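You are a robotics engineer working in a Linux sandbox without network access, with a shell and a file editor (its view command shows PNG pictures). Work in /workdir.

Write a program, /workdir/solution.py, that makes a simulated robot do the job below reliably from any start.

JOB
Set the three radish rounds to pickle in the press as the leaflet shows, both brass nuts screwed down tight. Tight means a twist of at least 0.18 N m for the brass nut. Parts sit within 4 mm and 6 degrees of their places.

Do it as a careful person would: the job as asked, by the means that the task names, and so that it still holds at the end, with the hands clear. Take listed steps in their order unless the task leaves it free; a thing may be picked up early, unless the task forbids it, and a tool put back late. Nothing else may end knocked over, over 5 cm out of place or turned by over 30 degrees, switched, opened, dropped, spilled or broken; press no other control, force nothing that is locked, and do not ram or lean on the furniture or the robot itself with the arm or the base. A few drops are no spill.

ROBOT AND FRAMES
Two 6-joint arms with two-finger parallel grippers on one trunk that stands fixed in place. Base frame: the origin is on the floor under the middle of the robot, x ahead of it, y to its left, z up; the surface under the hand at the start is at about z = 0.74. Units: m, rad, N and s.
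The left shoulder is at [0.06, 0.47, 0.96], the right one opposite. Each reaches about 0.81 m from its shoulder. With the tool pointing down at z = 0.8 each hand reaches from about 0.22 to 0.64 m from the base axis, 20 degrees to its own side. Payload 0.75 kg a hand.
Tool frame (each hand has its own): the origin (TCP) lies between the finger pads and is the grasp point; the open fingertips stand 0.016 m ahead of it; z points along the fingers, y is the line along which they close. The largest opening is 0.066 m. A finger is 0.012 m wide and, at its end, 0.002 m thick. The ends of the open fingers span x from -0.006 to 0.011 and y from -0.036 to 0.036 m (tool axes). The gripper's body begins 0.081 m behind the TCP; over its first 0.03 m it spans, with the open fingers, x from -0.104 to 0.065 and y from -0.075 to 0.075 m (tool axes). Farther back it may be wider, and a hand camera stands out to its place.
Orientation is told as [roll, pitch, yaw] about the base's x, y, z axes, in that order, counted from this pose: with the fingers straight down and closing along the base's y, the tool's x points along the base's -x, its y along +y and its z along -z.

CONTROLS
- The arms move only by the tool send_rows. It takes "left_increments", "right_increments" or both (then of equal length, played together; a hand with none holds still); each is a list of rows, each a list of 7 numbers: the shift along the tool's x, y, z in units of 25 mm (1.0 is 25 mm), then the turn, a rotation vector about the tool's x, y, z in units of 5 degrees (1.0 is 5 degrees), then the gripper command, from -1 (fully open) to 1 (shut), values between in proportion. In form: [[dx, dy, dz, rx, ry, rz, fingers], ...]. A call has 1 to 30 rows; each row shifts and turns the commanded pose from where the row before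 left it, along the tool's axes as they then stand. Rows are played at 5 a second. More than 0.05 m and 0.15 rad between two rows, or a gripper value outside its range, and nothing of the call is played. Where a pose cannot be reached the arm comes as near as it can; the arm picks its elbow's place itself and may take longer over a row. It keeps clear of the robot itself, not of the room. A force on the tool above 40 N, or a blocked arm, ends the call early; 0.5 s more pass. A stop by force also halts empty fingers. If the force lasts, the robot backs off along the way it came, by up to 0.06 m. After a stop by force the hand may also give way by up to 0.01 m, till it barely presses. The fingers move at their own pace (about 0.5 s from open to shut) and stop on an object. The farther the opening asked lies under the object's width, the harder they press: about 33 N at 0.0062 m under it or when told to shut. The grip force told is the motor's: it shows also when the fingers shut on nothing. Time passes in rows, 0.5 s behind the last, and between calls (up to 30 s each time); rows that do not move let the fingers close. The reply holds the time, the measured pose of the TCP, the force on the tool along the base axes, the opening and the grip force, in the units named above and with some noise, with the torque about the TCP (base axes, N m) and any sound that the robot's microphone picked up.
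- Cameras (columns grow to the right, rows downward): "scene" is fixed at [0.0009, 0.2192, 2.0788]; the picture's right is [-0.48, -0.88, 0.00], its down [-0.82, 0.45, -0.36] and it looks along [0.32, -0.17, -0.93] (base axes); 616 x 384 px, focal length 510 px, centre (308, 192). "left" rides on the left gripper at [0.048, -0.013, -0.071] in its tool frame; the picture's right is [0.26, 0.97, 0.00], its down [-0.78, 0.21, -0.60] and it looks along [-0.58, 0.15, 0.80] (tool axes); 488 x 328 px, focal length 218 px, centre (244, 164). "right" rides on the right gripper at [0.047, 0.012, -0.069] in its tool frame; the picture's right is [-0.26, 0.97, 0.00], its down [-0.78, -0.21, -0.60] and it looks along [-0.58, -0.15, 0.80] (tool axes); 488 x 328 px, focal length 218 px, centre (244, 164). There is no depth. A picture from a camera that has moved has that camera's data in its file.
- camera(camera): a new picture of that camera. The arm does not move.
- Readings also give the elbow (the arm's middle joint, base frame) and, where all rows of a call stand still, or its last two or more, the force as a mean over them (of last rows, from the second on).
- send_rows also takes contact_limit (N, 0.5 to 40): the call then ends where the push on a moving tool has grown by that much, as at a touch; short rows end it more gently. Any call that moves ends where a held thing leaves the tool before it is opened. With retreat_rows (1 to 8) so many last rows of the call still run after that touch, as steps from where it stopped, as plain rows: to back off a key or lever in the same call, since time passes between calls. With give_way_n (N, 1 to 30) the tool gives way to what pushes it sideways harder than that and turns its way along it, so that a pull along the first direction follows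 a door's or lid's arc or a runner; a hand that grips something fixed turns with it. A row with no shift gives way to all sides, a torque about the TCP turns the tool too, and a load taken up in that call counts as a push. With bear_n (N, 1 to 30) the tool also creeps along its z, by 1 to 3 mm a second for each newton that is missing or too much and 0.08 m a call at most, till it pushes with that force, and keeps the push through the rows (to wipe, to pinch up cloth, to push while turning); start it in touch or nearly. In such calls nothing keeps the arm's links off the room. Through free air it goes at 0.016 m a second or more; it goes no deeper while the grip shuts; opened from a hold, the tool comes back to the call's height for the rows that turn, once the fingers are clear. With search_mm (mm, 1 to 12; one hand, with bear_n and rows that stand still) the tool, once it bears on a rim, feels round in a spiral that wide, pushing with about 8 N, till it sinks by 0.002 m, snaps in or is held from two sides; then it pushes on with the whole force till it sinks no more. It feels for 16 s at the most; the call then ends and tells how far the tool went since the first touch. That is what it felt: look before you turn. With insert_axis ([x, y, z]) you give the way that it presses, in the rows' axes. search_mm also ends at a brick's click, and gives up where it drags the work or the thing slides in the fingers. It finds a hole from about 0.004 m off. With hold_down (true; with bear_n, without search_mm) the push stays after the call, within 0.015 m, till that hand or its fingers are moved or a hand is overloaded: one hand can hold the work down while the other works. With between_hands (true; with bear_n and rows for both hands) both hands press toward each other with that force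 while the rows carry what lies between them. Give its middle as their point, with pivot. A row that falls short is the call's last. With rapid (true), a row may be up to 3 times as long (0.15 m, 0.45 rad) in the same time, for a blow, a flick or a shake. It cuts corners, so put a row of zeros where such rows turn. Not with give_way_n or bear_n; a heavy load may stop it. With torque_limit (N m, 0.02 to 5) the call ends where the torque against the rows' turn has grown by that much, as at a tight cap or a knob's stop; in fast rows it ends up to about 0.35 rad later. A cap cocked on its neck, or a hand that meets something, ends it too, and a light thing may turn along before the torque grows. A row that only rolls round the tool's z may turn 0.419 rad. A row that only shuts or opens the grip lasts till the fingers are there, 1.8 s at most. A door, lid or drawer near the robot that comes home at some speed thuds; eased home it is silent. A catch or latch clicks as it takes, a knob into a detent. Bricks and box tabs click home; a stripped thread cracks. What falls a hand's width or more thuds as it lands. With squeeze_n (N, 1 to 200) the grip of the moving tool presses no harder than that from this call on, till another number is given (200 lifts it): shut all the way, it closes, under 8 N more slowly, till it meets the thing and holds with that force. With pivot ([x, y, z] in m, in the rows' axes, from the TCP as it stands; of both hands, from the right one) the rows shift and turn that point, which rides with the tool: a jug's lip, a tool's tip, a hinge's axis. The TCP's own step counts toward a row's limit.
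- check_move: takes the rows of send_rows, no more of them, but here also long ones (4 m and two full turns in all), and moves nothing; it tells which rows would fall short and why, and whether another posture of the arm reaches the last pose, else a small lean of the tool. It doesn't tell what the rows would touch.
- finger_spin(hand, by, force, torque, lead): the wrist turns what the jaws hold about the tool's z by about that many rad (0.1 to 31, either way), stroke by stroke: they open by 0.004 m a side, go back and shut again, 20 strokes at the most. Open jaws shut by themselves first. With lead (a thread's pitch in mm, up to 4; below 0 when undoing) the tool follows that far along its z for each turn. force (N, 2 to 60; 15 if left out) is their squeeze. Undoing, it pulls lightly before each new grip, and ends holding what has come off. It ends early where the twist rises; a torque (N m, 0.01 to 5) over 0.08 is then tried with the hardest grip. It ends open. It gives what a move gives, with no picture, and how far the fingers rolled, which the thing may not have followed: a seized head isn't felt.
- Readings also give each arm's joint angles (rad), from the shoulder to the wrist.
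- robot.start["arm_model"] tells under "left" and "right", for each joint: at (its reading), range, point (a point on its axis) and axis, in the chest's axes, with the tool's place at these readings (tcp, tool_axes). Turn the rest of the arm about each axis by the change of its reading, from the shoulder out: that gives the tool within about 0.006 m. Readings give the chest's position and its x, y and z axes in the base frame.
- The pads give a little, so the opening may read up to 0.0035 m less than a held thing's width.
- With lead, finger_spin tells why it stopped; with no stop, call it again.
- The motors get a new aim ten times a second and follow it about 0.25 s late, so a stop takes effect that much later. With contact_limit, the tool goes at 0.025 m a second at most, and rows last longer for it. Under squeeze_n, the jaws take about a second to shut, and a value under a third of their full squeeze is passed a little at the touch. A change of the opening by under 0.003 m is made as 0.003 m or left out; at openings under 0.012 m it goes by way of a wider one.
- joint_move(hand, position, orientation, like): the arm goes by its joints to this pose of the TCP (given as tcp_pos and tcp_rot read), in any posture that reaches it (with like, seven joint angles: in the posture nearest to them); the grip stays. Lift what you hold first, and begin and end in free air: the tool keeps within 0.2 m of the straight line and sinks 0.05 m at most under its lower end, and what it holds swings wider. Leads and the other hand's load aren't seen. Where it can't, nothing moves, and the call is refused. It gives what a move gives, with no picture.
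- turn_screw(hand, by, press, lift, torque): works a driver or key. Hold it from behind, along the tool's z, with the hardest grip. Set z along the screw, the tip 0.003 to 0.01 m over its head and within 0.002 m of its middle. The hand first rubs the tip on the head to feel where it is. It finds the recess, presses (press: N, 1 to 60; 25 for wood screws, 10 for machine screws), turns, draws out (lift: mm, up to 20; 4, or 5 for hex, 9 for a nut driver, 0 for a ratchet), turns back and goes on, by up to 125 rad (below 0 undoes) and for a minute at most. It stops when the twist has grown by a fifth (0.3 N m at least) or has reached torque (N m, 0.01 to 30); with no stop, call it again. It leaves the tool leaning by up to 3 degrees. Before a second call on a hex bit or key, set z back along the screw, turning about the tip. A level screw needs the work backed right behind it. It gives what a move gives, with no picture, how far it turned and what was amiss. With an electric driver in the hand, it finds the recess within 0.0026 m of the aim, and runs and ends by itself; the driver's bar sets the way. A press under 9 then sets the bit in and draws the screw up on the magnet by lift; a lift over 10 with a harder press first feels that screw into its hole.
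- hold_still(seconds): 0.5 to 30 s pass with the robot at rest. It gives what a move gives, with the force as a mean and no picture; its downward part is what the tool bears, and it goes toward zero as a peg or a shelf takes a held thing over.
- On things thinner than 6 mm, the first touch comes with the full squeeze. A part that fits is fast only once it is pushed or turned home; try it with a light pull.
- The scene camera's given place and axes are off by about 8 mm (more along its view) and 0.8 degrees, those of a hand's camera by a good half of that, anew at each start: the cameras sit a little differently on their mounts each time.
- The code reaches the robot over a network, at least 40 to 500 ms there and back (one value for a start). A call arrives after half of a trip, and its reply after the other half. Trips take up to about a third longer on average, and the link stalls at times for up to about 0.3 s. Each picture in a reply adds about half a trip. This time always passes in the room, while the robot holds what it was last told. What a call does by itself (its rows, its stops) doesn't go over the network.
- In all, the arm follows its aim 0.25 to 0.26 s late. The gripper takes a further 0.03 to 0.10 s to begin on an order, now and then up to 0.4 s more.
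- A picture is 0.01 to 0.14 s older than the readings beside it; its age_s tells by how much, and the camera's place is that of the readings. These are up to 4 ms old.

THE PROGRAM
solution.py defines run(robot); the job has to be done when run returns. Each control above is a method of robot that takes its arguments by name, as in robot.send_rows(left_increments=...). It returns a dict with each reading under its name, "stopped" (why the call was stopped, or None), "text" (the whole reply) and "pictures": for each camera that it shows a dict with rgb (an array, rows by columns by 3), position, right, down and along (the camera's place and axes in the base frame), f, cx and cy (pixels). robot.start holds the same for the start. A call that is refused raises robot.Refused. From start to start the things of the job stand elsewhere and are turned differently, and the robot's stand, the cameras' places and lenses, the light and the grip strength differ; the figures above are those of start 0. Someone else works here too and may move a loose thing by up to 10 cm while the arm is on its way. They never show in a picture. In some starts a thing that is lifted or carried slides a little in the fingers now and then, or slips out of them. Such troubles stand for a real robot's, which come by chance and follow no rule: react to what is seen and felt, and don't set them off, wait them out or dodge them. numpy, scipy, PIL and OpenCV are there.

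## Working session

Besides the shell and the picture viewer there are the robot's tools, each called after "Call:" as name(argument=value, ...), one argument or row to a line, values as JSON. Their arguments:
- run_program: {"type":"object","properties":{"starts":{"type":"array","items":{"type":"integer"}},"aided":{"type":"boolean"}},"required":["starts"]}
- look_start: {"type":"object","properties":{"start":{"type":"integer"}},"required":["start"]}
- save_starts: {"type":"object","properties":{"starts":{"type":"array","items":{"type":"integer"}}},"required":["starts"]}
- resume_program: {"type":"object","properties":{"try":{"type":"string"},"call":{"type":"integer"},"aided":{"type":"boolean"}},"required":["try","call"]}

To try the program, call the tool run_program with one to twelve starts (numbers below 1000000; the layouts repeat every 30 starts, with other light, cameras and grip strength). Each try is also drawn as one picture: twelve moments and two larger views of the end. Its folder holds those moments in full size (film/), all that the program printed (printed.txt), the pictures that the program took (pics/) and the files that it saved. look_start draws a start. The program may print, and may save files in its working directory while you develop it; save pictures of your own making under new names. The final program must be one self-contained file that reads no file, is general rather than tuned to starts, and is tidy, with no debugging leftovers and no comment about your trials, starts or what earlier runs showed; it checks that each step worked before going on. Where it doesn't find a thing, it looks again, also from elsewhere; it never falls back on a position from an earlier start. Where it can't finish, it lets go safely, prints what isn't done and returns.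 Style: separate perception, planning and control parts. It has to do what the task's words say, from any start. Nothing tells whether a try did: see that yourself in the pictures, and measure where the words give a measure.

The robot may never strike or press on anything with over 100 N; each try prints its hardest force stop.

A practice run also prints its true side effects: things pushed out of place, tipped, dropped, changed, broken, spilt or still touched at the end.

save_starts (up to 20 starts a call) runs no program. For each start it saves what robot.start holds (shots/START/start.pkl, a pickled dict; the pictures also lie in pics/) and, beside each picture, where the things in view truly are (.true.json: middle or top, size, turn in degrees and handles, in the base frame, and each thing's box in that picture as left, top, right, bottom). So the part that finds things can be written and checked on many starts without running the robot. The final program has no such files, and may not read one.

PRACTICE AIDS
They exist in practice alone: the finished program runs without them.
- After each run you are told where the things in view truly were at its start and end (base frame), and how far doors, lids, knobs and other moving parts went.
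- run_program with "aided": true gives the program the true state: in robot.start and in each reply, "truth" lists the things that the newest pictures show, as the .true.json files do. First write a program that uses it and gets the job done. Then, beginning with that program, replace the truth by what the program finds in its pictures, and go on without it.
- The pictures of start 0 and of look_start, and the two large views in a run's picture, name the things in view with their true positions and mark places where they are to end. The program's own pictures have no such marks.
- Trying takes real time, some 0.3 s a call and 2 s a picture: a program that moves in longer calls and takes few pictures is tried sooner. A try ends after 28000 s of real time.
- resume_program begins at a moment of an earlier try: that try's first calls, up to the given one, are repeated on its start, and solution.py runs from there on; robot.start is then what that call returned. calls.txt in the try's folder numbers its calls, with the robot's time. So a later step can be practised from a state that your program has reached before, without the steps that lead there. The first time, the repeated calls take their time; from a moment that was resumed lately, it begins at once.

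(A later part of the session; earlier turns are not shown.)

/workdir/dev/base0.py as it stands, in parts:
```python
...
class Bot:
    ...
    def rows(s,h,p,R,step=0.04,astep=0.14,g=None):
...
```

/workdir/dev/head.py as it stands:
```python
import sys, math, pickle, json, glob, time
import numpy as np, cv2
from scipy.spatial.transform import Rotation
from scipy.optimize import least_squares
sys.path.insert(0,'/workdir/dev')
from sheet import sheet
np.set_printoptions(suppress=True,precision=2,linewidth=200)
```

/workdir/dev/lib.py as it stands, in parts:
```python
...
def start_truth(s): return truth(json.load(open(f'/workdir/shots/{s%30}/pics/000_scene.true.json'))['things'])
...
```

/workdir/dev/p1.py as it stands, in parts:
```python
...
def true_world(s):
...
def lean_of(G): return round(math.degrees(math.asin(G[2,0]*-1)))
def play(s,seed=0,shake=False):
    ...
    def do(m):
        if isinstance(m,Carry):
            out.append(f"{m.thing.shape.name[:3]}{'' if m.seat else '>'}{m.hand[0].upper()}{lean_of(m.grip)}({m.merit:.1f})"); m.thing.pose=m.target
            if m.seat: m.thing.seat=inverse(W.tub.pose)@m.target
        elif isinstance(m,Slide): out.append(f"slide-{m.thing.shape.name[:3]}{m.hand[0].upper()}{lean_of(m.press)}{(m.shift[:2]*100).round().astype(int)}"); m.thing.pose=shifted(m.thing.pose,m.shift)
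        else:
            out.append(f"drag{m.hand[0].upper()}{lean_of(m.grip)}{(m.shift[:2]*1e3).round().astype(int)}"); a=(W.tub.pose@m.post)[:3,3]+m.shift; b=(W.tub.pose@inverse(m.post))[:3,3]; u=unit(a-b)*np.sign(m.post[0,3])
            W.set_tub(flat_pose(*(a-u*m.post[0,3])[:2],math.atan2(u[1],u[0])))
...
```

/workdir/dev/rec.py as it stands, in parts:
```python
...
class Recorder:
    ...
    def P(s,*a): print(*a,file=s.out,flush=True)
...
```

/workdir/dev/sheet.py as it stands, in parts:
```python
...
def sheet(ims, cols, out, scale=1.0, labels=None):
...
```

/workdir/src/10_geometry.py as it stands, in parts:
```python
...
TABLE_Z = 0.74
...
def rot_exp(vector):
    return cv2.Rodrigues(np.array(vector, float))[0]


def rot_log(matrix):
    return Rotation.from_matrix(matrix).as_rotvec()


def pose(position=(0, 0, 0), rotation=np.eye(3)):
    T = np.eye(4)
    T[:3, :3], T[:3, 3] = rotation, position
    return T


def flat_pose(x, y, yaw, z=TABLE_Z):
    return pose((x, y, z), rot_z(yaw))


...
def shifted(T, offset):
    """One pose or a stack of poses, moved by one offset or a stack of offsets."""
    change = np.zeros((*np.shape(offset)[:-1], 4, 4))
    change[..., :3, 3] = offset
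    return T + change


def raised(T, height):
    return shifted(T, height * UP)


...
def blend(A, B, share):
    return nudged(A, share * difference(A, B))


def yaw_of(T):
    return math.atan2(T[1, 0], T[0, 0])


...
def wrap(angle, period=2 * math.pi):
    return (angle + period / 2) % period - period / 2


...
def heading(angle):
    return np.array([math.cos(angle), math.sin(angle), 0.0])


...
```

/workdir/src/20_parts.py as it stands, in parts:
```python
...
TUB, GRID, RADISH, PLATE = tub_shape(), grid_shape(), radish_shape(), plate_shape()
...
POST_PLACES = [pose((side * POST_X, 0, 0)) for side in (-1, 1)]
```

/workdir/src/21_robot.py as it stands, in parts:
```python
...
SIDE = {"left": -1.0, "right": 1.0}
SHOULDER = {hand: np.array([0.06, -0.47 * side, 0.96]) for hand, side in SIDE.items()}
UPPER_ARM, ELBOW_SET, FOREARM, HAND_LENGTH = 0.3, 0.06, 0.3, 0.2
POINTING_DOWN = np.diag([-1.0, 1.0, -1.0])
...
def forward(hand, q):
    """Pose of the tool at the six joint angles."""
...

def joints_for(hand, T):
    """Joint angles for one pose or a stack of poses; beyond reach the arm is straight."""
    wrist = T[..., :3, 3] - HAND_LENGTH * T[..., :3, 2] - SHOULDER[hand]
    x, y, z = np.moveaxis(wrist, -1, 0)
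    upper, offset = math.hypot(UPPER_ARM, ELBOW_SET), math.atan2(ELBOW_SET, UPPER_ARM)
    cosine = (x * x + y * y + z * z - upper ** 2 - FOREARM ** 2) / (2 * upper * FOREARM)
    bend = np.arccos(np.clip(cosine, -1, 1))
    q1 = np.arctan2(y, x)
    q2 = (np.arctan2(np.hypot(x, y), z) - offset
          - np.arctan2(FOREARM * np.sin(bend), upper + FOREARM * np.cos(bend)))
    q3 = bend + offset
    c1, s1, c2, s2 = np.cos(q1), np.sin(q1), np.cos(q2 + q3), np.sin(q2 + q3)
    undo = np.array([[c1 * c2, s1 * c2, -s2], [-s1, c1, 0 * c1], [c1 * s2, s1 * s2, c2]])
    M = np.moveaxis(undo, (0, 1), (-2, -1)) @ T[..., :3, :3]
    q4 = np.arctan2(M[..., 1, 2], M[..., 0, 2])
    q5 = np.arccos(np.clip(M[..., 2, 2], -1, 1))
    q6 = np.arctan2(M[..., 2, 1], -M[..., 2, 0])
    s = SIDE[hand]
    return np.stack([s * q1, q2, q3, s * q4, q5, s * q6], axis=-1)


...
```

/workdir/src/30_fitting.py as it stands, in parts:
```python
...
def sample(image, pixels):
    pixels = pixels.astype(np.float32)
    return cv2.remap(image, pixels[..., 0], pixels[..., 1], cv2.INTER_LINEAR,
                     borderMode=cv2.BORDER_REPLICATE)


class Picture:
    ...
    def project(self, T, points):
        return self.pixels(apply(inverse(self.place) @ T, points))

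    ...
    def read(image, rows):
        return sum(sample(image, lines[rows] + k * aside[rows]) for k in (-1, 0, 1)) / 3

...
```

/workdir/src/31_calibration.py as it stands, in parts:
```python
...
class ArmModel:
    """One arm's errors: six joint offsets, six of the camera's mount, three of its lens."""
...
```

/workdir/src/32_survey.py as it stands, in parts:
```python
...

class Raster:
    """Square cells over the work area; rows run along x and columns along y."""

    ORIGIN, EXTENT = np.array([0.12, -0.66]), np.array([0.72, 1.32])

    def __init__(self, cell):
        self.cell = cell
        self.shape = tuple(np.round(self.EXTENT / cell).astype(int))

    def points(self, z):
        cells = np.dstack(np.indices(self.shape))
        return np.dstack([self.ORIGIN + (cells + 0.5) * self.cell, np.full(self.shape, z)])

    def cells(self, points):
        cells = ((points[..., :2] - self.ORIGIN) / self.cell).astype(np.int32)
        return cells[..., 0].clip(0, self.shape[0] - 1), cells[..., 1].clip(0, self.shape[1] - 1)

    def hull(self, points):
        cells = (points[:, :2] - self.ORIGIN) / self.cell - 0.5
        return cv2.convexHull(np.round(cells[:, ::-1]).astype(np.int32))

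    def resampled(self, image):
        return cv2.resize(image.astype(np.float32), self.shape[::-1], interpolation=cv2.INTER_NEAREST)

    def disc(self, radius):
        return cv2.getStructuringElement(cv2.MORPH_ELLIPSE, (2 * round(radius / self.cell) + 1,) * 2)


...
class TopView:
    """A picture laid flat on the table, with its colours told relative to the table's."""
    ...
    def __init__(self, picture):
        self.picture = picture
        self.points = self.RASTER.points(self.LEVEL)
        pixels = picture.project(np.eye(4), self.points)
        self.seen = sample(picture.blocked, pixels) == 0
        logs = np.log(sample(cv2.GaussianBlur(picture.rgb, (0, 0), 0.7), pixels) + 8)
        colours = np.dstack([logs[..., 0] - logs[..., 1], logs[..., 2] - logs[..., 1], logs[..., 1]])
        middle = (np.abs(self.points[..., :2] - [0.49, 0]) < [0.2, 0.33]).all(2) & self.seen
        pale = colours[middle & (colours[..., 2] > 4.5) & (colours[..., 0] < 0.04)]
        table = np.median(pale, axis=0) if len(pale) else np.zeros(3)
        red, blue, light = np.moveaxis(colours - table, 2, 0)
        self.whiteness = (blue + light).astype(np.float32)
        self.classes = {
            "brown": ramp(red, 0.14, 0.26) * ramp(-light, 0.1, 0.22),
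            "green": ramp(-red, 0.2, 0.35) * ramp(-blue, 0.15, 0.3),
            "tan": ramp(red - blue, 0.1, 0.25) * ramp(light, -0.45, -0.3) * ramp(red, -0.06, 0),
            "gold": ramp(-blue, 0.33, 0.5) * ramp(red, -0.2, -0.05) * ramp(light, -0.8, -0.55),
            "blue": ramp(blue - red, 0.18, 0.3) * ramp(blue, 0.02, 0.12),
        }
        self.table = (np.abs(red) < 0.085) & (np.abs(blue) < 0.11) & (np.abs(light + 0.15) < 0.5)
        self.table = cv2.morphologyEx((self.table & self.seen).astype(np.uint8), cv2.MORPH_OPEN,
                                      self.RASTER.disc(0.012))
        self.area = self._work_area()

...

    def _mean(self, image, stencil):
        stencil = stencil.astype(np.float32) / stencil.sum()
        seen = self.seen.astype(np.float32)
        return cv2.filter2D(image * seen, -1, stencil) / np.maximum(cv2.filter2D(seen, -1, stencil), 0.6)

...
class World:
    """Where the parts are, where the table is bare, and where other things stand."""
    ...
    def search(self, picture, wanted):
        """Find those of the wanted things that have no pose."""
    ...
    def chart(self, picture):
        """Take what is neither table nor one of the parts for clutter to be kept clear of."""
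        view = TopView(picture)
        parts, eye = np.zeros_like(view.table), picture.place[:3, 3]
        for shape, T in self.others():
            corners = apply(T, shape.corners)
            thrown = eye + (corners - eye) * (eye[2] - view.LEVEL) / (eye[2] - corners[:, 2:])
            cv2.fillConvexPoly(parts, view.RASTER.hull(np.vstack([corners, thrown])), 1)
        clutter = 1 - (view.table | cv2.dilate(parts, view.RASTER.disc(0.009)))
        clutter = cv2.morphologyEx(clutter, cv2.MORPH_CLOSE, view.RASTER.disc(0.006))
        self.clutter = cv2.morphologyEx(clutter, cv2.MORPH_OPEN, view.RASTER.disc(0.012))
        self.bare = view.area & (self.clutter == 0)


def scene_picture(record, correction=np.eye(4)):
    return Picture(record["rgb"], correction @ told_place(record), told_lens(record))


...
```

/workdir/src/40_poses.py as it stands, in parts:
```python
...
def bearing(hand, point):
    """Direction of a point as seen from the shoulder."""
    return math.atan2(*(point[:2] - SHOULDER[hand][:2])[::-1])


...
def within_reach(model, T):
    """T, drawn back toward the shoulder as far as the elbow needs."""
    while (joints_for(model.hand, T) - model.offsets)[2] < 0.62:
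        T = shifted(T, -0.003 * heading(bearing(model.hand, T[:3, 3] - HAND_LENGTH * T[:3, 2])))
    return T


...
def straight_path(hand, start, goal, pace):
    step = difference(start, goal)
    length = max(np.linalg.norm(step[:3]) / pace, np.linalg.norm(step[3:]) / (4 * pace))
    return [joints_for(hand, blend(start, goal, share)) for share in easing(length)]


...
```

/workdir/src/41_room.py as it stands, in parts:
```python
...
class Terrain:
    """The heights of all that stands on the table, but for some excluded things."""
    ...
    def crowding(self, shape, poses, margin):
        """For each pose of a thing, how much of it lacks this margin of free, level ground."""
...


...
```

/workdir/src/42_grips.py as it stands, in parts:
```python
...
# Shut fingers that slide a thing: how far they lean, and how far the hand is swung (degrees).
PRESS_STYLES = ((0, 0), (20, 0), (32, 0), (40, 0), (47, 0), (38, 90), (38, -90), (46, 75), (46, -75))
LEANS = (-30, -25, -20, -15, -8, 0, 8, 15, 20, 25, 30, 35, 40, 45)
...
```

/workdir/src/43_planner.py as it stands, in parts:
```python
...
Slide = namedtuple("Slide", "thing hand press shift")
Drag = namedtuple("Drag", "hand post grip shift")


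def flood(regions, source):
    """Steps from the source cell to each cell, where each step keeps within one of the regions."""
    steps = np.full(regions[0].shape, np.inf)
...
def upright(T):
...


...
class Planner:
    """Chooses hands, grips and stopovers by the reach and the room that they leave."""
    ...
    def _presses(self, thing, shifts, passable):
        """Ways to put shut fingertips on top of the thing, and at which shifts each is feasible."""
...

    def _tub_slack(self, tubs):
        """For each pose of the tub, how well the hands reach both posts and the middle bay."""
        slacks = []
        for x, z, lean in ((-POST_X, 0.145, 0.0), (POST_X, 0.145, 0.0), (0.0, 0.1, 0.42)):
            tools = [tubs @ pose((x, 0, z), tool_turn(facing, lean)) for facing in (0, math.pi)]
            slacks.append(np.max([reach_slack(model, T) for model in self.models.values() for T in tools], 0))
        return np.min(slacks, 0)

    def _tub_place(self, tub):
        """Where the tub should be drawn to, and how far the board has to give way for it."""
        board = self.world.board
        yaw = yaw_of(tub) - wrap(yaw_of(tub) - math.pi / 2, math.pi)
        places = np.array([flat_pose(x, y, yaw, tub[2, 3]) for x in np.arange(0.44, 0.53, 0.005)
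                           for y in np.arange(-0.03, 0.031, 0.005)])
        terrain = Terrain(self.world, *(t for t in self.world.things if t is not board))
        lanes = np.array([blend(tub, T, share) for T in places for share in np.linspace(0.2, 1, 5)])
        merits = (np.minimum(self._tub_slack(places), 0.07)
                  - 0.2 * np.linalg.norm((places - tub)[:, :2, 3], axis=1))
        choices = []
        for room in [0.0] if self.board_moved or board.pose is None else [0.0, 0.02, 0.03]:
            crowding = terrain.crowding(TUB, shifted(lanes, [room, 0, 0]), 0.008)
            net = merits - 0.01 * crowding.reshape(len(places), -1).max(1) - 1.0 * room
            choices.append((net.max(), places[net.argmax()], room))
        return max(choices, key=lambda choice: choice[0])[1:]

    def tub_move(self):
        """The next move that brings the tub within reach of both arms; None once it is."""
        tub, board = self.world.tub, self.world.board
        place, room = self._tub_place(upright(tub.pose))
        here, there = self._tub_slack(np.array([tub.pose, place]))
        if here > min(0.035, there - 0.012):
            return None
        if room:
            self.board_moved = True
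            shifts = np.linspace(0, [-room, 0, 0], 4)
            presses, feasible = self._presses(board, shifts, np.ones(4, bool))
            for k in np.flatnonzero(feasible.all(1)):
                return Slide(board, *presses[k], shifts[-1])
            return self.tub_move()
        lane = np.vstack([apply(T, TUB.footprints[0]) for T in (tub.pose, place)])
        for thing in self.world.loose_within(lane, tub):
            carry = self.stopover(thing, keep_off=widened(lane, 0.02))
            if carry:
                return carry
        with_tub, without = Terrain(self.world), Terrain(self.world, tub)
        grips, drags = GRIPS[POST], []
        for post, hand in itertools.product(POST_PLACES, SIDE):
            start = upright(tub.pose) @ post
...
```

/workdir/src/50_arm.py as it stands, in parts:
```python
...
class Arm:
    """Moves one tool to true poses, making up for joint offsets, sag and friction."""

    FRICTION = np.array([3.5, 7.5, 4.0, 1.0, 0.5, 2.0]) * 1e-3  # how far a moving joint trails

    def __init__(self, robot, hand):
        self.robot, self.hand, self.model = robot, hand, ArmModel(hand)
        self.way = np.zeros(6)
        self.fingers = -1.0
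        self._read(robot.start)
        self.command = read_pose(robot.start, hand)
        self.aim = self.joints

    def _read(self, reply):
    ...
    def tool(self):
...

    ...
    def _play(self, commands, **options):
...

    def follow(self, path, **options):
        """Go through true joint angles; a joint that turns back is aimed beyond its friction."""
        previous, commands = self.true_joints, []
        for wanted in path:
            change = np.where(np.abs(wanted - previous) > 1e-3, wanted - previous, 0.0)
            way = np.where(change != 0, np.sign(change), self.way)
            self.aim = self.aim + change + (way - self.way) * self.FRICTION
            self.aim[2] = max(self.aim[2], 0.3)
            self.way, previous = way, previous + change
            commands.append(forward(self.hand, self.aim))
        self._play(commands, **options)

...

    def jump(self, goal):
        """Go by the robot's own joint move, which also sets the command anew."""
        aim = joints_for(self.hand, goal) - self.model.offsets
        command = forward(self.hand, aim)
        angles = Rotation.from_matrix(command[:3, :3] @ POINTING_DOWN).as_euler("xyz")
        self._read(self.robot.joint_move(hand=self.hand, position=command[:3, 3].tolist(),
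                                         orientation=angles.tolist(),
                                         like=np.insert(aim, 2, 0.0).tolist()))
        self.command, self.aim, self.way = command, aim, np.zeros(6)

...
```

```bash
cd /workdir && cat > tmp/x.py <<'E'
import sys; sys.path.insert(0,'/workdir/dev')
exec(open('/workdir/dev/p1.py').read().split("if __name__")[0])
W=true_world(22); M={h:ArmModel(h) for h in SIDE}; P=Planner(W,M)
for t in W.things[2:]: t.pose=flat_pose(.3,.5,0)
xs=np.arange(.68,.595,-.02); ys=np.arange(.07,-.075,-.01)
shifts=np.array([[[x-.63,y,0] for y in ys] for x in xs])
for styles in (PRESS_STYLES,[(l,s) for l in (28,34,40,47) for s in (-120,-90,-60,-30,0,30,60,90,120)]):
  PRESS_STYLES=styles; rows=[[] for x in xs]; tubs=((.505,0),(.495,-.01),(.49,-.02),(.48,-.03),(.48,0),(.47,0),(.47,-.03))
  import collections; cnt=collections.Counter()
  for tx,ty in tubs:
    W.tub.pose=flat_pose(tx,ty,math.pi/2); W.plate.pose=flat_pose(.63,0,math.pi/2)
    pr,f=P._presses(W.plate,shifts,np.ones(shifts.shape[:2],bool))
    L=f[[h=='left' for h,_ in pr]].sum(0); R=f[[h=='right' for h,_ in pr]].sum(0)
    for i,x in enumerate(xs): rows[i].append(''.join('B' if l and r else 'l' if l else 'r' if r else '.' for l,r in zip(L[i],R[i])))
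    for (h,p),ff in zip(pr,f):
        b=bearing(h,p[:3,3]); le=math.acos(-p[2,2]); Rr=rot_exp(-le*heading(b-math.pi/2))@p[:3,:3]@POINTING_DOWN
        cnt[h[0],round(math.degrees(le)),round(math.degrees(wrap(yaw_of(Rr)-b))/5)*5]+=int(ff[:,6:9].sum())
  print(tubs)
  for x,r in zip(xs,rows): print(f'{x:.2f}',*r)
  print(cnt.most_common(24))
E
python tmp/x.py
```

```text
((0.505, 0), (0.495, -0.01), (0.49, -0.02), (0.48, -0.03), (0.48, 0), (0.47, 0), (0.47, -0.03))
0.68 lllllllBrrrrrrr llllllllBrrrrrr llllllBBBrrrrrr llllllBBBrrrrrr llllllBBBrrrrrr llllllBBBrrrrrr llllllBBBrrrrrr
0.66 lllllllBrrrrrrr lllllllBBrrrrrr lllllllBBrrrrrr lllllllBBBBrrrr llllllBBBrrrrrr llllBBBBBBBrrrr lllllBBBBBBrrrr
0.64 lllllllBrrrrrrr lllllllBBrrrrrr llllllllBBrrrrr llllllllBBBrrrr llllllBBBrrrrrr llllBBBBBBBrrrr llllBBBBBBBBrrr
0.62 lllllll.rrrrrrr llllllllBrrrrrr llllllllBBrrrrr llllllBBBBBrrrr lllllBBBBBrrrrr lllllBBBBBrrrrr lllllBBBBBBrrrr
0.60 lllllBBBBBrrrrr lllllBBBBrrrrrr lllllllllBrrrrr lllllllllBBrrrr lllllllBrrrrrrr llllllBBBrrrrrr lllllllBBBBrrrr
[(('l', 38, 90), 116), (('l', 46, 75), 99), (('l', 32, 0), 73), (('l', 46, -75), 73), (('r', 46, -75), 68), (('l', 38, -90), 54), (('r', 38, -90), 51), (('l', 47, 0), 49), (('l', 40, 0), 45), (('r', 47, 0), 45), (('r', 40, 0), 37), (('r', 38, 90), 32), (('r', 32, 0), 30), (('r', 46, 75), 25), (('l', 20, 0), 4), (('r', 20, 0), 1), (('l', 0, 0), 0), (('r', 0, 0), 0)]
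((0.505, 0), (0.495, -0.01), (0.49, -0.02), (0.48, -0.03), (0.48, 0), (0.47, 0), (0.47, -0.03))
0.68 lllllll.rrrrrrr llllllllrrrrrrr llllllBBBrrrrrr llllllBBBrrrrrr llllllBBBrrrrrr llllllBBBrrrrrr llllllBBBrrrrrr
0.66 lllllllBrrrrrrr lllllllBBrrrrrr lllllllBBBrrrrr lllllBBBBBrrrrr lllllBBBBBrrrrr lllBBBBBBBBBrrr lllBBBBBBBBBrrr
0.64 lllllllBrrrrrrr lllllllBBrrrrrr lllllllBBrrrrrr llllllBBBBBrrrr llllBBBBBBBrrrr llllBBBBBBBrrrr llllBBBBBBBBrrr
0.62 lllllllBrrrrrrr lllllllBBrrrrrr lllllllBBBrrrrr lllllBBBBBBrrrr lllllBBBBBrrrrr lllllBBBBBrrrrr lllllBBBBBBBrrr
0.60 lllllBBBBBrrrrr llllBBBBBBBrrrr llllBBBBBBBrrrr llllllBBBBBrrrr llllllBBBrrrrrr llllBBBBBBBrrrr llllBBBBBBBrrrr
[(('l', 40, 90), 109), (('l', 34, 90), 98), (('l', 34, 0), 83), (('l', 47, 60), 80), (('l', 40, 30), 79), (('l', 47, 30), 75), (('l', 40, 60), 74), (('l', 40, -90), 66), (('l', 34, -90), 64), (('r', 47, -60), 63), (('r', 40, -90), 61), (('l', 47, 90), 60), (('l', 28, 90), 49), (('r', 40, -60), 49), (('r', 40, -30), 49), (('r', 47, -30), 49), (('l', 47, 0), 49), (('l', 34, 60), 46), (('l', 40, 0), 45), (('r', 47, 0), 45), (('r', 34, 0), 44), (('l', 47, -30), 44), (('l', 47, 120), 44), (('l', 28, 0), 42)]
```

```bash
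cd /workdir && python - <<'E'
p='src/43_planner.py'; s=open(p).read()
a=s.index("    def _tub_slack"); b=s.index("        lane = np.vstack")
s=s[:a]+'''    def _tub_place(self, tub):
        """The place for the tub between the arms, and how far the board keeps it from there."""
        yaw = yaw_of(tub) - wrap(yaw_of(tub) - math.pi / 2, math.pi)
        place = flat_pose(min(tub[0, 3], TUB_REACH[0]), np.clip(tub[1, 3], -TUB_REACH[1], TUB_REACH[1]),
                          yaw, tub[2, 3])
        terrain = Terrain(self.world, *(t for t in self.world.things if t is not self.world.board))
        allowed = terrain.crowding(TUB, tub[None], 0.006)[0] + 0.5
        for short in np.arange(0, 0.08, 0.004):
            lane = np.array([blend(tub, shifted(place, [short, 0, 0]), k / 5) for k in range(1, 6)])
            if terrain.crowding(TUB, lane, 0.006).max() <= allowed:
                return lane[-1], short
        return place, 0.0

    def _board_slide(self, distance):
        shifts = np.linspace(0, [-min(distance, BOARD_LEEWAY), 0, 0], 4)
        presses, feasible = self._presses(self.world.board, shifts, np.ones(4, bool))
        usable = np.flatnonzero(feasible.all(1))
        return Slide(self.world.board, *presses[usable[0]], shifts[-1]) if len(usable) else None

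    def tub_move(self):
        """The next move that brings the tub within easy reach of both arms; None once it is."""
        tub = self.world.tub
        place, short = self._tub_place(upright(tub.pose))
        if short > 0.01 and not self.board_moved:
            self.board_moved = True
            return self._board_slide(short + 0.004) or self.tub_move()
        if max(np.linalg.norm(((place - tub.pose) @ post)[:2, 3]) for post in POST_PLACES) < 0.009:
            return None
'''+s[b:]
s=s.replace('''Drag = namedtuple("Drag", "hand post grip shift")
''','''Drag = namedtuple("Drag", "hand post grip shift")

TUB_REACH = (0.475, 0.008)  # no farther ahead and aside, each hand gets straight over its post
BOARD_LEEWAY = 0.028
''')
open(p,'w').write(s)
p='src/42_grips.py'; s=open(p).read()
s=s.replace("PRESS_STYLES = ((0, 0), (20, 0), (32, 0), (40, 0), (47, 0), (38, 90), (38, -90), (46, 75), (46, -75))","PRESS_STYLES = [(0, 0), (20, 0), (33, 0), (40, 0), (47, 0),\n                *((lean, side * swing) for lean, swing in ((34, 90), (40, 90), (40, 30), (47, 60))\n                  for side in (-1, 1))]")
open(p,'w').write(s)
p='dev/p1.py'; s=open(p).read()
s=s.replace("{lean_of(m.press)}","{round(math.degrees(math.acos(-m.press[2,2])))}")
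open(p,'w').write(s)
E
(python dev/p1.py "range(0,15)" > tmp/o1.txt & python dev/p1.py "range(15,30)" > tmp/o2.txt; wait); cat tmp/o1.txt tmp/o2.txt | sed -E 's/\([3-5]\.[0-9]\)//g; s/rad[LR]-?[0-9]+ //g; s/nut[LR]0 //g; s/nut>R-?[08] //g; s/(drag.)[^]]*\]/\1/g; s/slide-//g'
```

```text
0 dragL dragR tub[475  -8] gri>L0(2.9) griL-20 radR40[-7 -5] plaL34[-6  2] plaL-20 barR0 14s
1 dragL dragR tub[475  -7] gri>L0(2.9) griL-20 plaL33[-6 13] plaL-20 barR33[-5 -1] barR8 10s
2 dragL dragR tub[475  -7] gri>L0(2.9) griL-20 plaL34[-5 13] plaL-20 barR0 nut>R40 14s
3 gri>L-8 dragL tub[452  -8] griL-8 rad>L20 pla>R45(2.8) plaR25 barR0 13s
4 bar>R-20 dragR tub[479   8] griL-20 radL15(2.9) plaL-25 barR8 nut>R45 11s
5 dragR tub[477   8] griL-20 rad>L-8(2.7) plaL40[-3 19] plaL20[-3  1] plaL-20 barR8 17s
6 dragL dragR tub[475  -8] griL-20 rad>L-8 plaR40[-1  7] plaL33[-4 12] plaL-20 barR40 12s
7 bar>R-25 dragR dragL tub[475   8] griL-8 plaL20[-4  2] plaL-20 barR8 nut>R15 14s
8 dragL tub[478  -8] griL-20 rad>L20(2.8) plaR40[-1  4] plaL33[-3 15] plaL-20 barR8 nut>R30 16s
9 bar>R30 dragR dragL tub[475   8] griL-8 plaL33[-3 11] plaL25 barR8 12s
10 gri>L-15 dragL dragR tub[483  -8] gri>L8(2.9) griL-20 plaR33[-3 -7] plaR-20 barR8 16s
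11 cutR0[-2  0] dragL dragR tub[475   3] griL-20 plaL47[ 2 14] plaL33[-7  5] plaL-20 barR8 nut>R30 14s
12 dragL dragR tub[483  -8] griL-20 plaR40[1 6] plaL34[-4 14] plaL25 barR8 11s
13 rad>R8 dragL dragR tub[475  -7] griL-20 plaR47[-3  6] plaL33[-3 13] plaL-20 barR0 nut>R15 17s
14 dragR dragL tub[475   7] griL-8 plaL33[-4 10] plaL-20 bar>R-8 barR8 nut>R45(2.9) 15s
15 bar>R-15 dragR dragL tub[483   8] griL-20 plaL33[-4 12] plaL-20 barR8 8s
16 dragR dragL tub[475   6] griL-20 plaL33[-5 13] plaL25 barR15 8s
17 cutR0[-3  0] gri>L0 dragL dragR tub[475  -7] gri>L0(2.9) griL-20 plaR47[-1  5] plaL33[-3 13] plaL-20 barR0 17s
18 dragL dragR tub[475  -8] griL-20 plaR34[-7 -3] plaR-25 barR8 nut>R20 11s
19 cutL20[-3  0] rad>R-8 bar>R0 dragR dragL tub[495   6] griL-20 radL20(2.8) plaL33[-7 12] plaL-20 barR15 FAIL:nut 2 screwed tight 15s
20 cutL0[-2  0] dragL dragR tub[475  -8] gri>L-8(2.9) griL-20 pla>R45(2.6) plaR-15 barR0 nut>R20 12s
21 gri>L-8 dragL dragR tub[475  -8] griL-20 plaR33[-4  0] plaR-30 barR0 10s
22 dragL dragR tub[475  -8] griL-20 plaR34[ -4 -12] plaR25 barR8 nut>R25 11s
23 tub[451   5] gri>L0(2.9) griL-20 plaL33[-1  7] plaL25 barR0 12s
24 dragL tub[477  -8] gri>L0(2.9) griL-20 plaR34[-6 -4] plaR-20 barR8 11s
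25 bar>R-25 dragR dragL tub[475   7] griL-8 plaL20[-4  2] plaL-20 barR8 nut>R15 15s
26 dragL dragR tub[475  -7] gri>L0(2.9) griL-20 plaR40[0 6] plaL33[-3 17] plaL-20 barR0 14s
27 rad>R0 dragR dragL tub[475   7] griL-8 plaL34[-6  2] plaL-20 bar>R20 barR8 15s
28 cutL0[-3  0] dragR dragL tub[493   7] gri>L0(2.9) griL-20 rad>R-8 plaL40[-7  3] plaL-20 barR15 nut>R-20 nut>R15 24s
29 dragL dragR tub[475  -8] griL-20 plaR40[-4 -9] plaR-25 barR45 12s
```

```bash
cd /workdir && python - <<'E'
p='src/50_arm.py'; s=open(p).read()
a=s.index("    def follow(");
s=s[:a]+'''    def follow(self, path, start=None, **options):
        """Go through true joint angles; a joint that turns back is aimed beyond its friction.

        The way is reckoned from where the arm is, or from start if something holds it back.
        """
        previous, commands = self.true_joints if start is None else start, []
        for wanted in path:
            change = np.where(np.abs(wanted - previous) > 1e-3, wanted - previous, 0.0)
            way = np.where(change != 0, np.sign(change), self.way)
            self.aim = self.aim + change + (way - self.way) * self.FRICTION
            self.aim[2] = max(self.aim[2], 0.3)
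            self.way, previous = way, previous + change
            commands.append(forward(self.hand, self.aim))
        self._play(commands, **options)

    def move(self, goal, pace=0.015):
        """Straight through free air."""
        self.follow(straight_path(self.hand, self.tool, goal, pace))

    def push(self, start, goal, pace=0.015):
        """Move the command as from start to goal, whatever holds the tool back."""
        self.follow(straight_path(self.hand, start, goal, pace), joints_for(self.hand, start))

    def nudge(self, goal):
        """A short step. The big joints stick, so the smaller ones do their last millimetres."""
        now, wanted = self.true_joints, joints_for(self.hand, goal)
        if abs(wanted[0] - now[0]) < 0.0035:
            wanted[0] = now[0]
        kept = np.r_[wanted[0], now[1:]]
        lever = (wrist_of(forward(self.hand, kept + 1e-4 * np.eye(6)[2]))
                 - wrist_of(forward(self.hand, kept))) / 1e-4
        gap = wrist_of(goal) - wrist_of(forward(self.hand, kept))
        bend = gap[2] / lever[2] if abs(gap[2]) > 0.0015 else 0.0
        if np.linalg.norm(gap - bend * lever) < 0.0025 and abs(gap[2]) < 0.007:
            wanted[1:3] = now[1:3] + [0, bend]
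        wrist = wrist_of(forward(self.hand, wanted))
        across = (goal[:2, 3] - wrist[:2]) / HAND_LENGTH
        axis = np.r_[across, -math.sqrt(1 - across @ across)]
        R = rot_exp(np.cross(goal[:3, 2], axis)) @ goal[:3, :3]
        wanted = joints_for(self.hand, pose(wrist + HAND_LENGTH * axis, R))
        self.follow([now + 0.7 * (wanted - now), wanted])

    def miss(self, goal):
        """How far the tool is off sideways, in height and in its turn about the vertical."""
        gap = self.tool[:3, 3] - goal[:3, 3]
        return np.linalg.norm(gap[:2]), gap[2], rot_log(self.tool[:3, :3] @ goal[:3, :3].T)[2]

    def settle(self, goal, within, height=0.003, turn=0.012):
        for _ in range(6):
            aside, above, twist = self.miss(goal)
            if aside < within and abs(above) < height and abs(twist) < turn:
                break
            self.nudge(goal)

    def descend(self, goal, stride=0.008):
        """Down till something bears the tool, and no farther than goal; tells whether it met it."""
        level = self.tool[2, 3]
        while level > goal[2, 3]:
            start = raised(self.tool, level - self.tool[2, 3])
            level = max(level - stride, goal[2, 3])
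            self.push(start, raised(goal, level - goal[2, 3]))
            if self.tool[2, 3] - level > self.BORNE:
                self.push(raised(self.tool, level - self.tool[2, 3]), self.tool)
                return True
        return False

'''+s[s.index("    def jump("):]
s=s.replace('''  # how far a moving joint trails
''','''  # how far a moving joint trails
    BORNE = 0.008  # the tool rests on something once it stays this far above its command
''')
open(p,'w').write(s)
p='src/21_robot.py'; s=open(p).read()
s=s.replace('''def joints_for(hand, T):''','''def wrist_of(T):
    return T[..., :3, 3] - HAND_LENGTH * T[..., :3, 2]


def joints_for(hand, T):''').replace("wrist = T[..., :3, 3] - HAND_LENGTH * T[..., :3, 2] - SHOULDER[hand]\n    x, y, z = np.moveaxis(wrist, -1, 0)","x, y, z = np.moveaxis(wrist_of(T) - SHOULDER[hand], -1, 0)")
open(p,'w').write(s)
p='src/40_poses.py'; s=open(p).read()
s=s.replace("T[:3, 3] - HAND_LENGTH * T[:3, 2]","wrist_of(T)")
open(p,'w').write(s)
p='src/32_survey.py'; s=open(p).read()
a=s.index("        self.table = (np.abs(red)"); b=s.index("    def _mean(")
s=s[:a]+'''        painted = (np.abs(red) < 0.085) & (np.abs(blue) < 0.11) & (np.abs(light + 0.15) < 0.5)
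        wooden = (np.abs(red - 0.1) < 0.1) & (np.abs(blue + 0.2) < 0.2) & (np.abs(light) < 0.35)
        self.table = self._patches(painted, 0) | self._patches(wooden & ~painted, 0.03)
        self.top = np.zeros(self.RASTER.shape, np.uint8)
        broad = self.points[self._patches(painted, 0.005) | self._patches(wooden & ~painted, 0.03)]
        if len(broad):
            cv2.fillConvexPoly(self.top, self.RASTER.hull(broad), 1)
        reach = np.min([np.linalg.norm(self.points[..., :2] - s[:2], axis=2)
                        for s in SHOULDER.values()], axis=0)
        self.area = (self.top > 0) & self.seen & (reach < 0.80) & (self.points[..., 0] < 0.76)

    def _patches(self, mask, area):
        """The parts of a mask that are neither narrow nor smaller than the area."""
        mask = cv2.morphologyEx((mask & self.seen).astype(np.uint8), cv2.MORPH_OPEN, self.RASTER.disc(0.009))
        _, labels, stats, _ = cv2.connectedComponentsWithStats(mask)
        return (mask > 0) & (stats[labels, cv2.CC_STAT_AREA] * self.RASTER.cell ** 2 > area)

'''+s[b:]
a=s.index("        clutter = 1 - (view.table"); b=s.index("def scene_picture")
s=s[:a]+'''        ahead = view.points[..., 0]
        clutter = ~view.table & (cv2.dilate(parts, view.RASTER.disc(0.009)) == 0)
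        clutter = (clutter & ((view.top > 0) | (ahead > 0.5))).astype(np.uint8)
        clutter = cv2.morphologyEx(clutter, cv2.MORPH_CLOSE, view.RASTER.disc(0.006))
        clutter = cv2.morphologyEx(clutter, cv2.MORPH_OPEN, view.RASTER.disc(0.012))
        clutter = cv2.dilate(clutter, view.RASTER.disc(0.003))
        depth = cv2.distanceTransform(clutter, cv2.DIST_L2, 3) * view.RASTER.cell
        # One picture gives no heights: broad things count as taller, those at the back most of all.
        self.clutter = clutter * (TABLE_Z + 0.055 + depth * np.where(ahead > 0.7, 1.4, 0.3))
        self.bare = (view.top > 0) & (clutter == 0)


'''+s[b:]
open(p,'w').write(s)
E
cat > dev/s2.py <<'E'
exec(open('/workdir/dev/lib.py').read())
recs=[(int(f.split('start')[1].split('/')[0]),pickle.load(open(f,'rb'))['scene']) for f in sorted(glob.glob('runs/01[04]*/log.pkl'))][:4]
recs+=[(s,pickle.load(open(f'shots/{s}/start.pkl','rb'))['pictures']['scene']) for s in (16,29,1,11)]
ims=[]
for s,r in recs:
    W=World(); tr=start_truth(s); p=scene_picture(r); W.search(p,W.things); W.chart(p)
    v=TopView(p); im=sample(r['rgb'],p.project(np.eye(4),v.points))[:,:,::-1].copy(); im[W.clutter>0]//=2; im[W.bare,0]=255; ims.append(im[::-1,::-1].copy())
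sheet(ims,4,'tmp/a.png')
E
python dev/s2.py
```

```text
Traceback (most recent call last):
  File "/workdir/dev/s2.py", line 6, in <module>
    W=World(); tr=start_truth(s); p=scene_picture(r); W.search(p,W.things); W.chart(p)
                                                                            ~~~~~~~^^^
  File "/workdir/src/32_survey.py", line 198, in chart
    cv2.fillConvexPoly(parts, view.RASTER.hull(np.vstack([corners, thrown])), 1)
    ~~~~~~~~~~~~~~~~~~^^^^^^^^^^^^^^^^^^^^^^^^^^^^^^^^^^^^^^^^^^^^^^^^^^^^^^^^^^
cv2.error: OpenCV(4.12.0) :-1: error: (-5:Bad argument) in function 'fillConvexPoly'
> Overload resolution failed:
>  - img data type = bool is not supported
>  - Expected Ptr<cv::UMat> for argument 'img'
```

View /workdir/tmp/a.png

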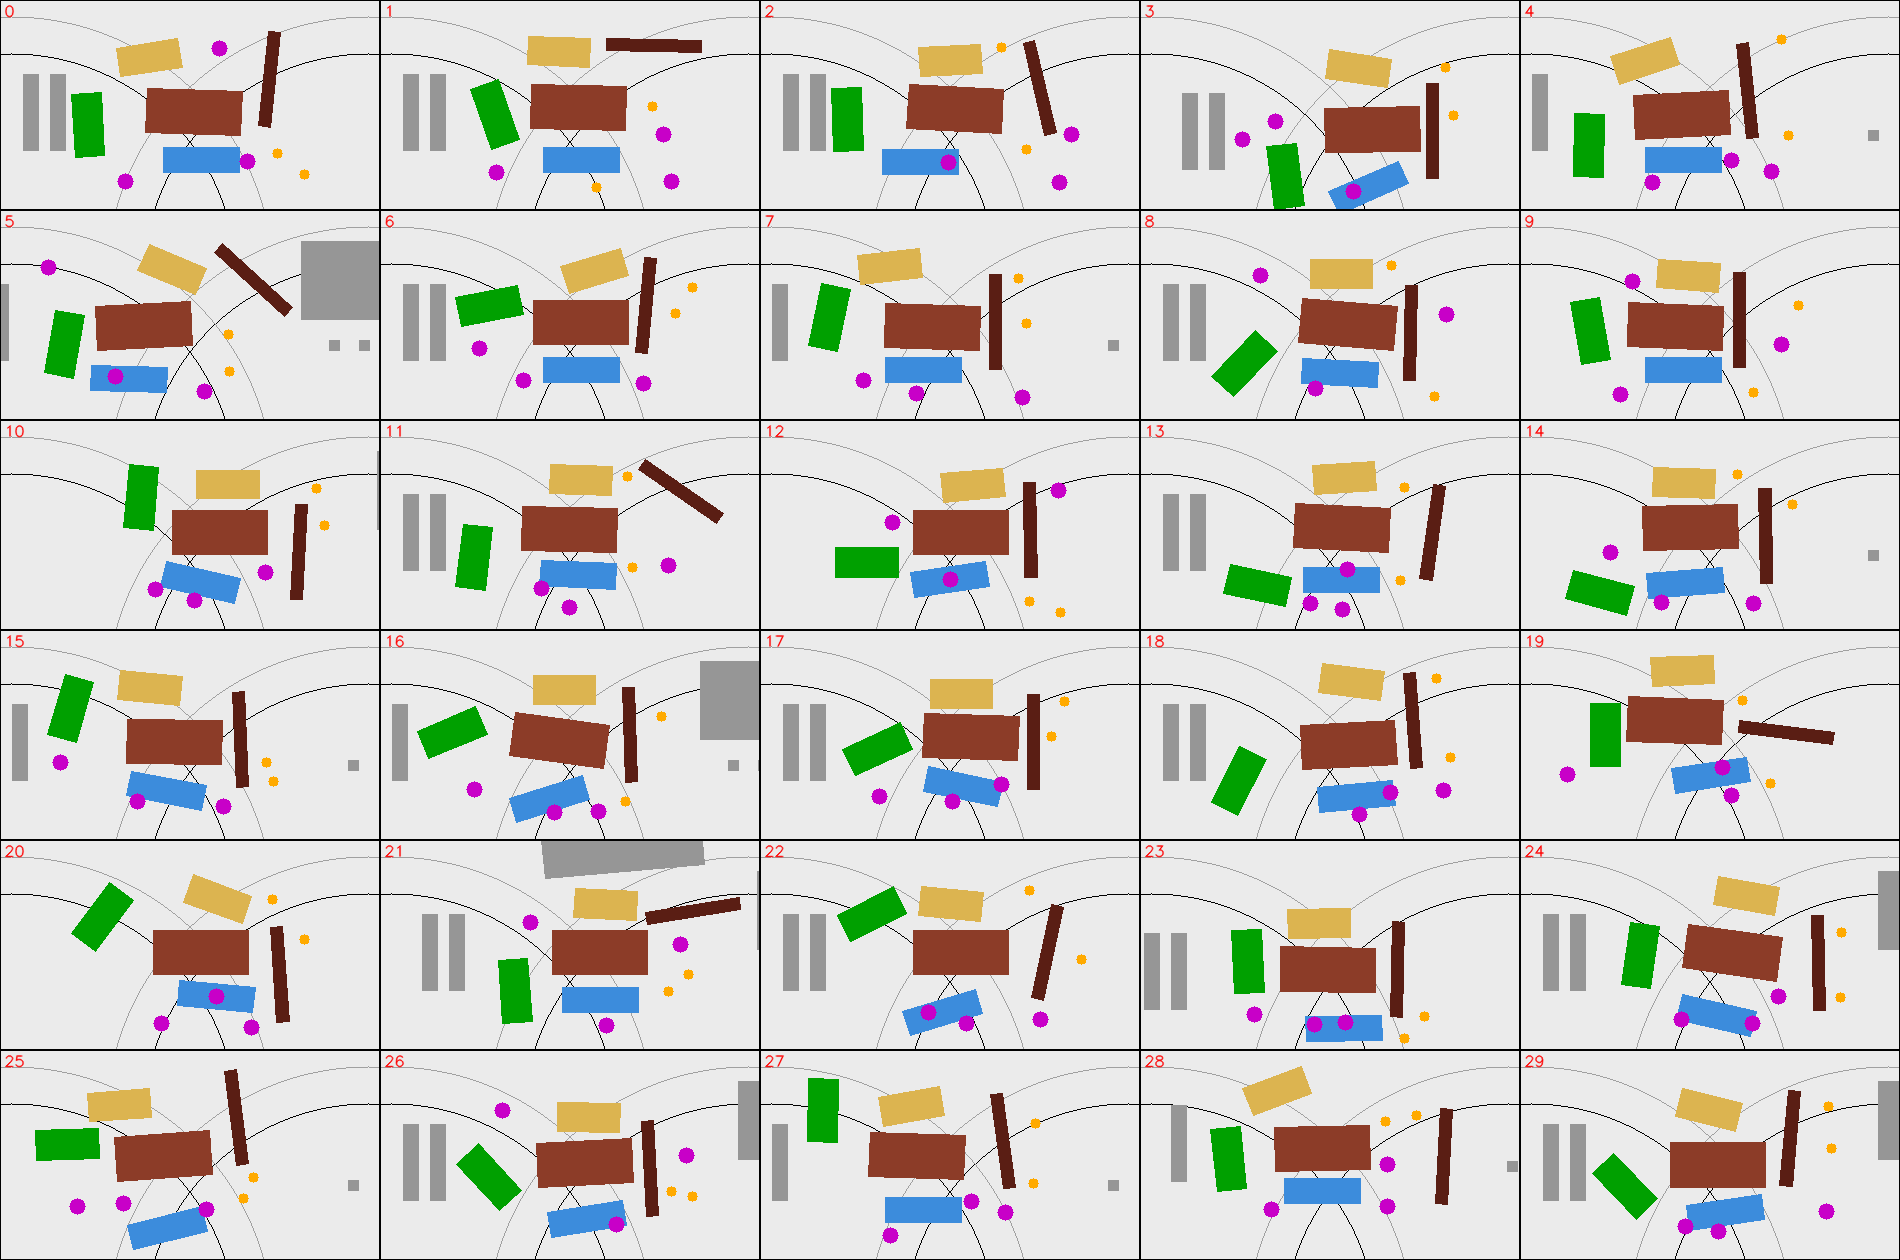

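```bash
cd /workdir && sed -i 's/parts, eye = np.zeros_like(view.table)/parts, eye = np.zeros_like(view.top)/' src/32_survey.py && python dev/s2.py && echo ok
```

```text
ok
```

View /workdir/tmp/a.png

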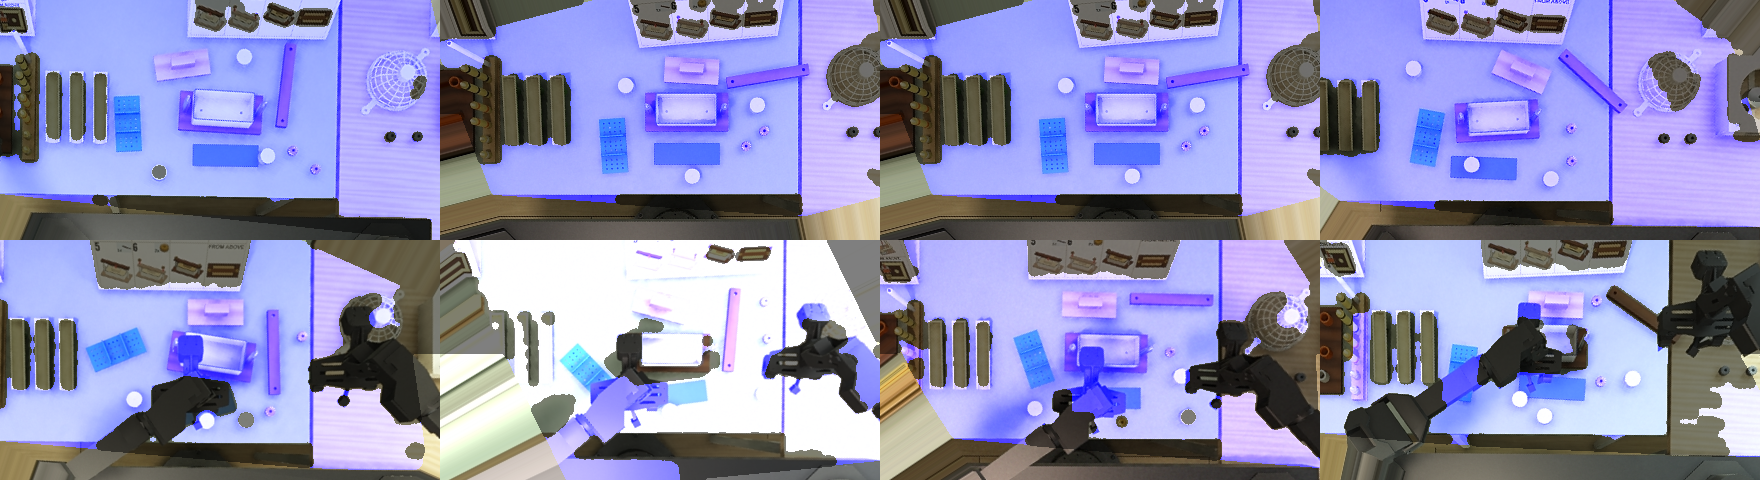

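```bash
cd /workdir && python - <<'E'
p='src/32_survey.py'; s=open(p).read()
a=s.index("        painted = (np.abs(red)"); b=s.index("    def _mean(")
s=s[:a]+'''        painted = (np.abs(red) < 0.085) & (np.abs(blue) < 0.11) & (np.abs(light + 0.15) < 0.5)
        wooden = (np.abs(red - 0.1) < 0.1) & (np.abs(blue + 0.2) < 0.2) & (np.abs(light) < 0.35)
        smooth = np.hypot(*np.gradient(self.whiteness)) < 0.035
        self.table = (painted | wooden & (self.points[..., 1] < 0)) & smooth & self.seen
        self.top = self._table_top(painted & self.seen)
        reach = np.min([np.linalg.norm(self.points[..., :2] - s[:2], axis=2)
                        for s in SHOULDER.values()], axis=0)
        self.area = (self.top > 0) & self.seen & (reach < 0.80) & (self.points[..., 0] < 0.76)

    def _table_top(self, painted):
        """The hull of the broad patches that have the table's colour."""
        painted = cv2.morphologyEx(painted.astype(np.uint8), cv2.MORPH_OPEN, self.RASTER.disc(0.012))
        _, labels, stats, _ = cv2.connectedComponentsWithStats(painted)
        broad = self.points[(painted > 0) & (stats[labels, cv2.CC_STAT_AREA] > 600)]
        top = np.zeros_like(painted)
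        return cv2.fillConvexPoly(top, self.RASTER.hull(broad), 1) if len(broad) else top

'''+s[b:]
a=s.index("        ahead = view.points"); b=s.index("def scene_picture")
s=s[:a]+'''        ahead = view.points[..., 0]
        clutter = ~view.table & ((view.top > 0) | (ahead > 0.36))
        clutter = cv2.morphologyEx(clutter.astype(np.uint8), cv2.MORPH_CLOSE, view.RASTER.disc(0.006))
        clutter[cv2.dilate(parts, view.RASTER.disc(0.012)) > 0] = 0
        clutter = cv2.morphologyEx(clutter, cv2.MORPH_OPEN, view.RASTER.disc(0.015))
        depth = cv2.distanceTransform(clutter, cv2.DIST_L2, 3) * view.RASTER.cell
        # One picture gives no heights: broad things count as taller, and the back as a wall.
        self.clutter = np.maximum(clutter * (TABLE_Z + 0.055 + 0.3 * depth), TABLE_Z + 1.5 * (ahead - BACK))
        self.bare = (view.top > 0) & (self.clutter <= TABLE_Z)


'''+s[b:]
s=s.replace('''class Raster:''','''BACK = 0.715  # the work area ends this far ahead


class Raster:''')
open(p,'w').write(s)
E
sed -i 's/im\[W.clutter>0\]/im[W.clutter>TABLE_Z]/' dev/s2.py; python dev/s2.py && echo ok
```

```text
ok
```

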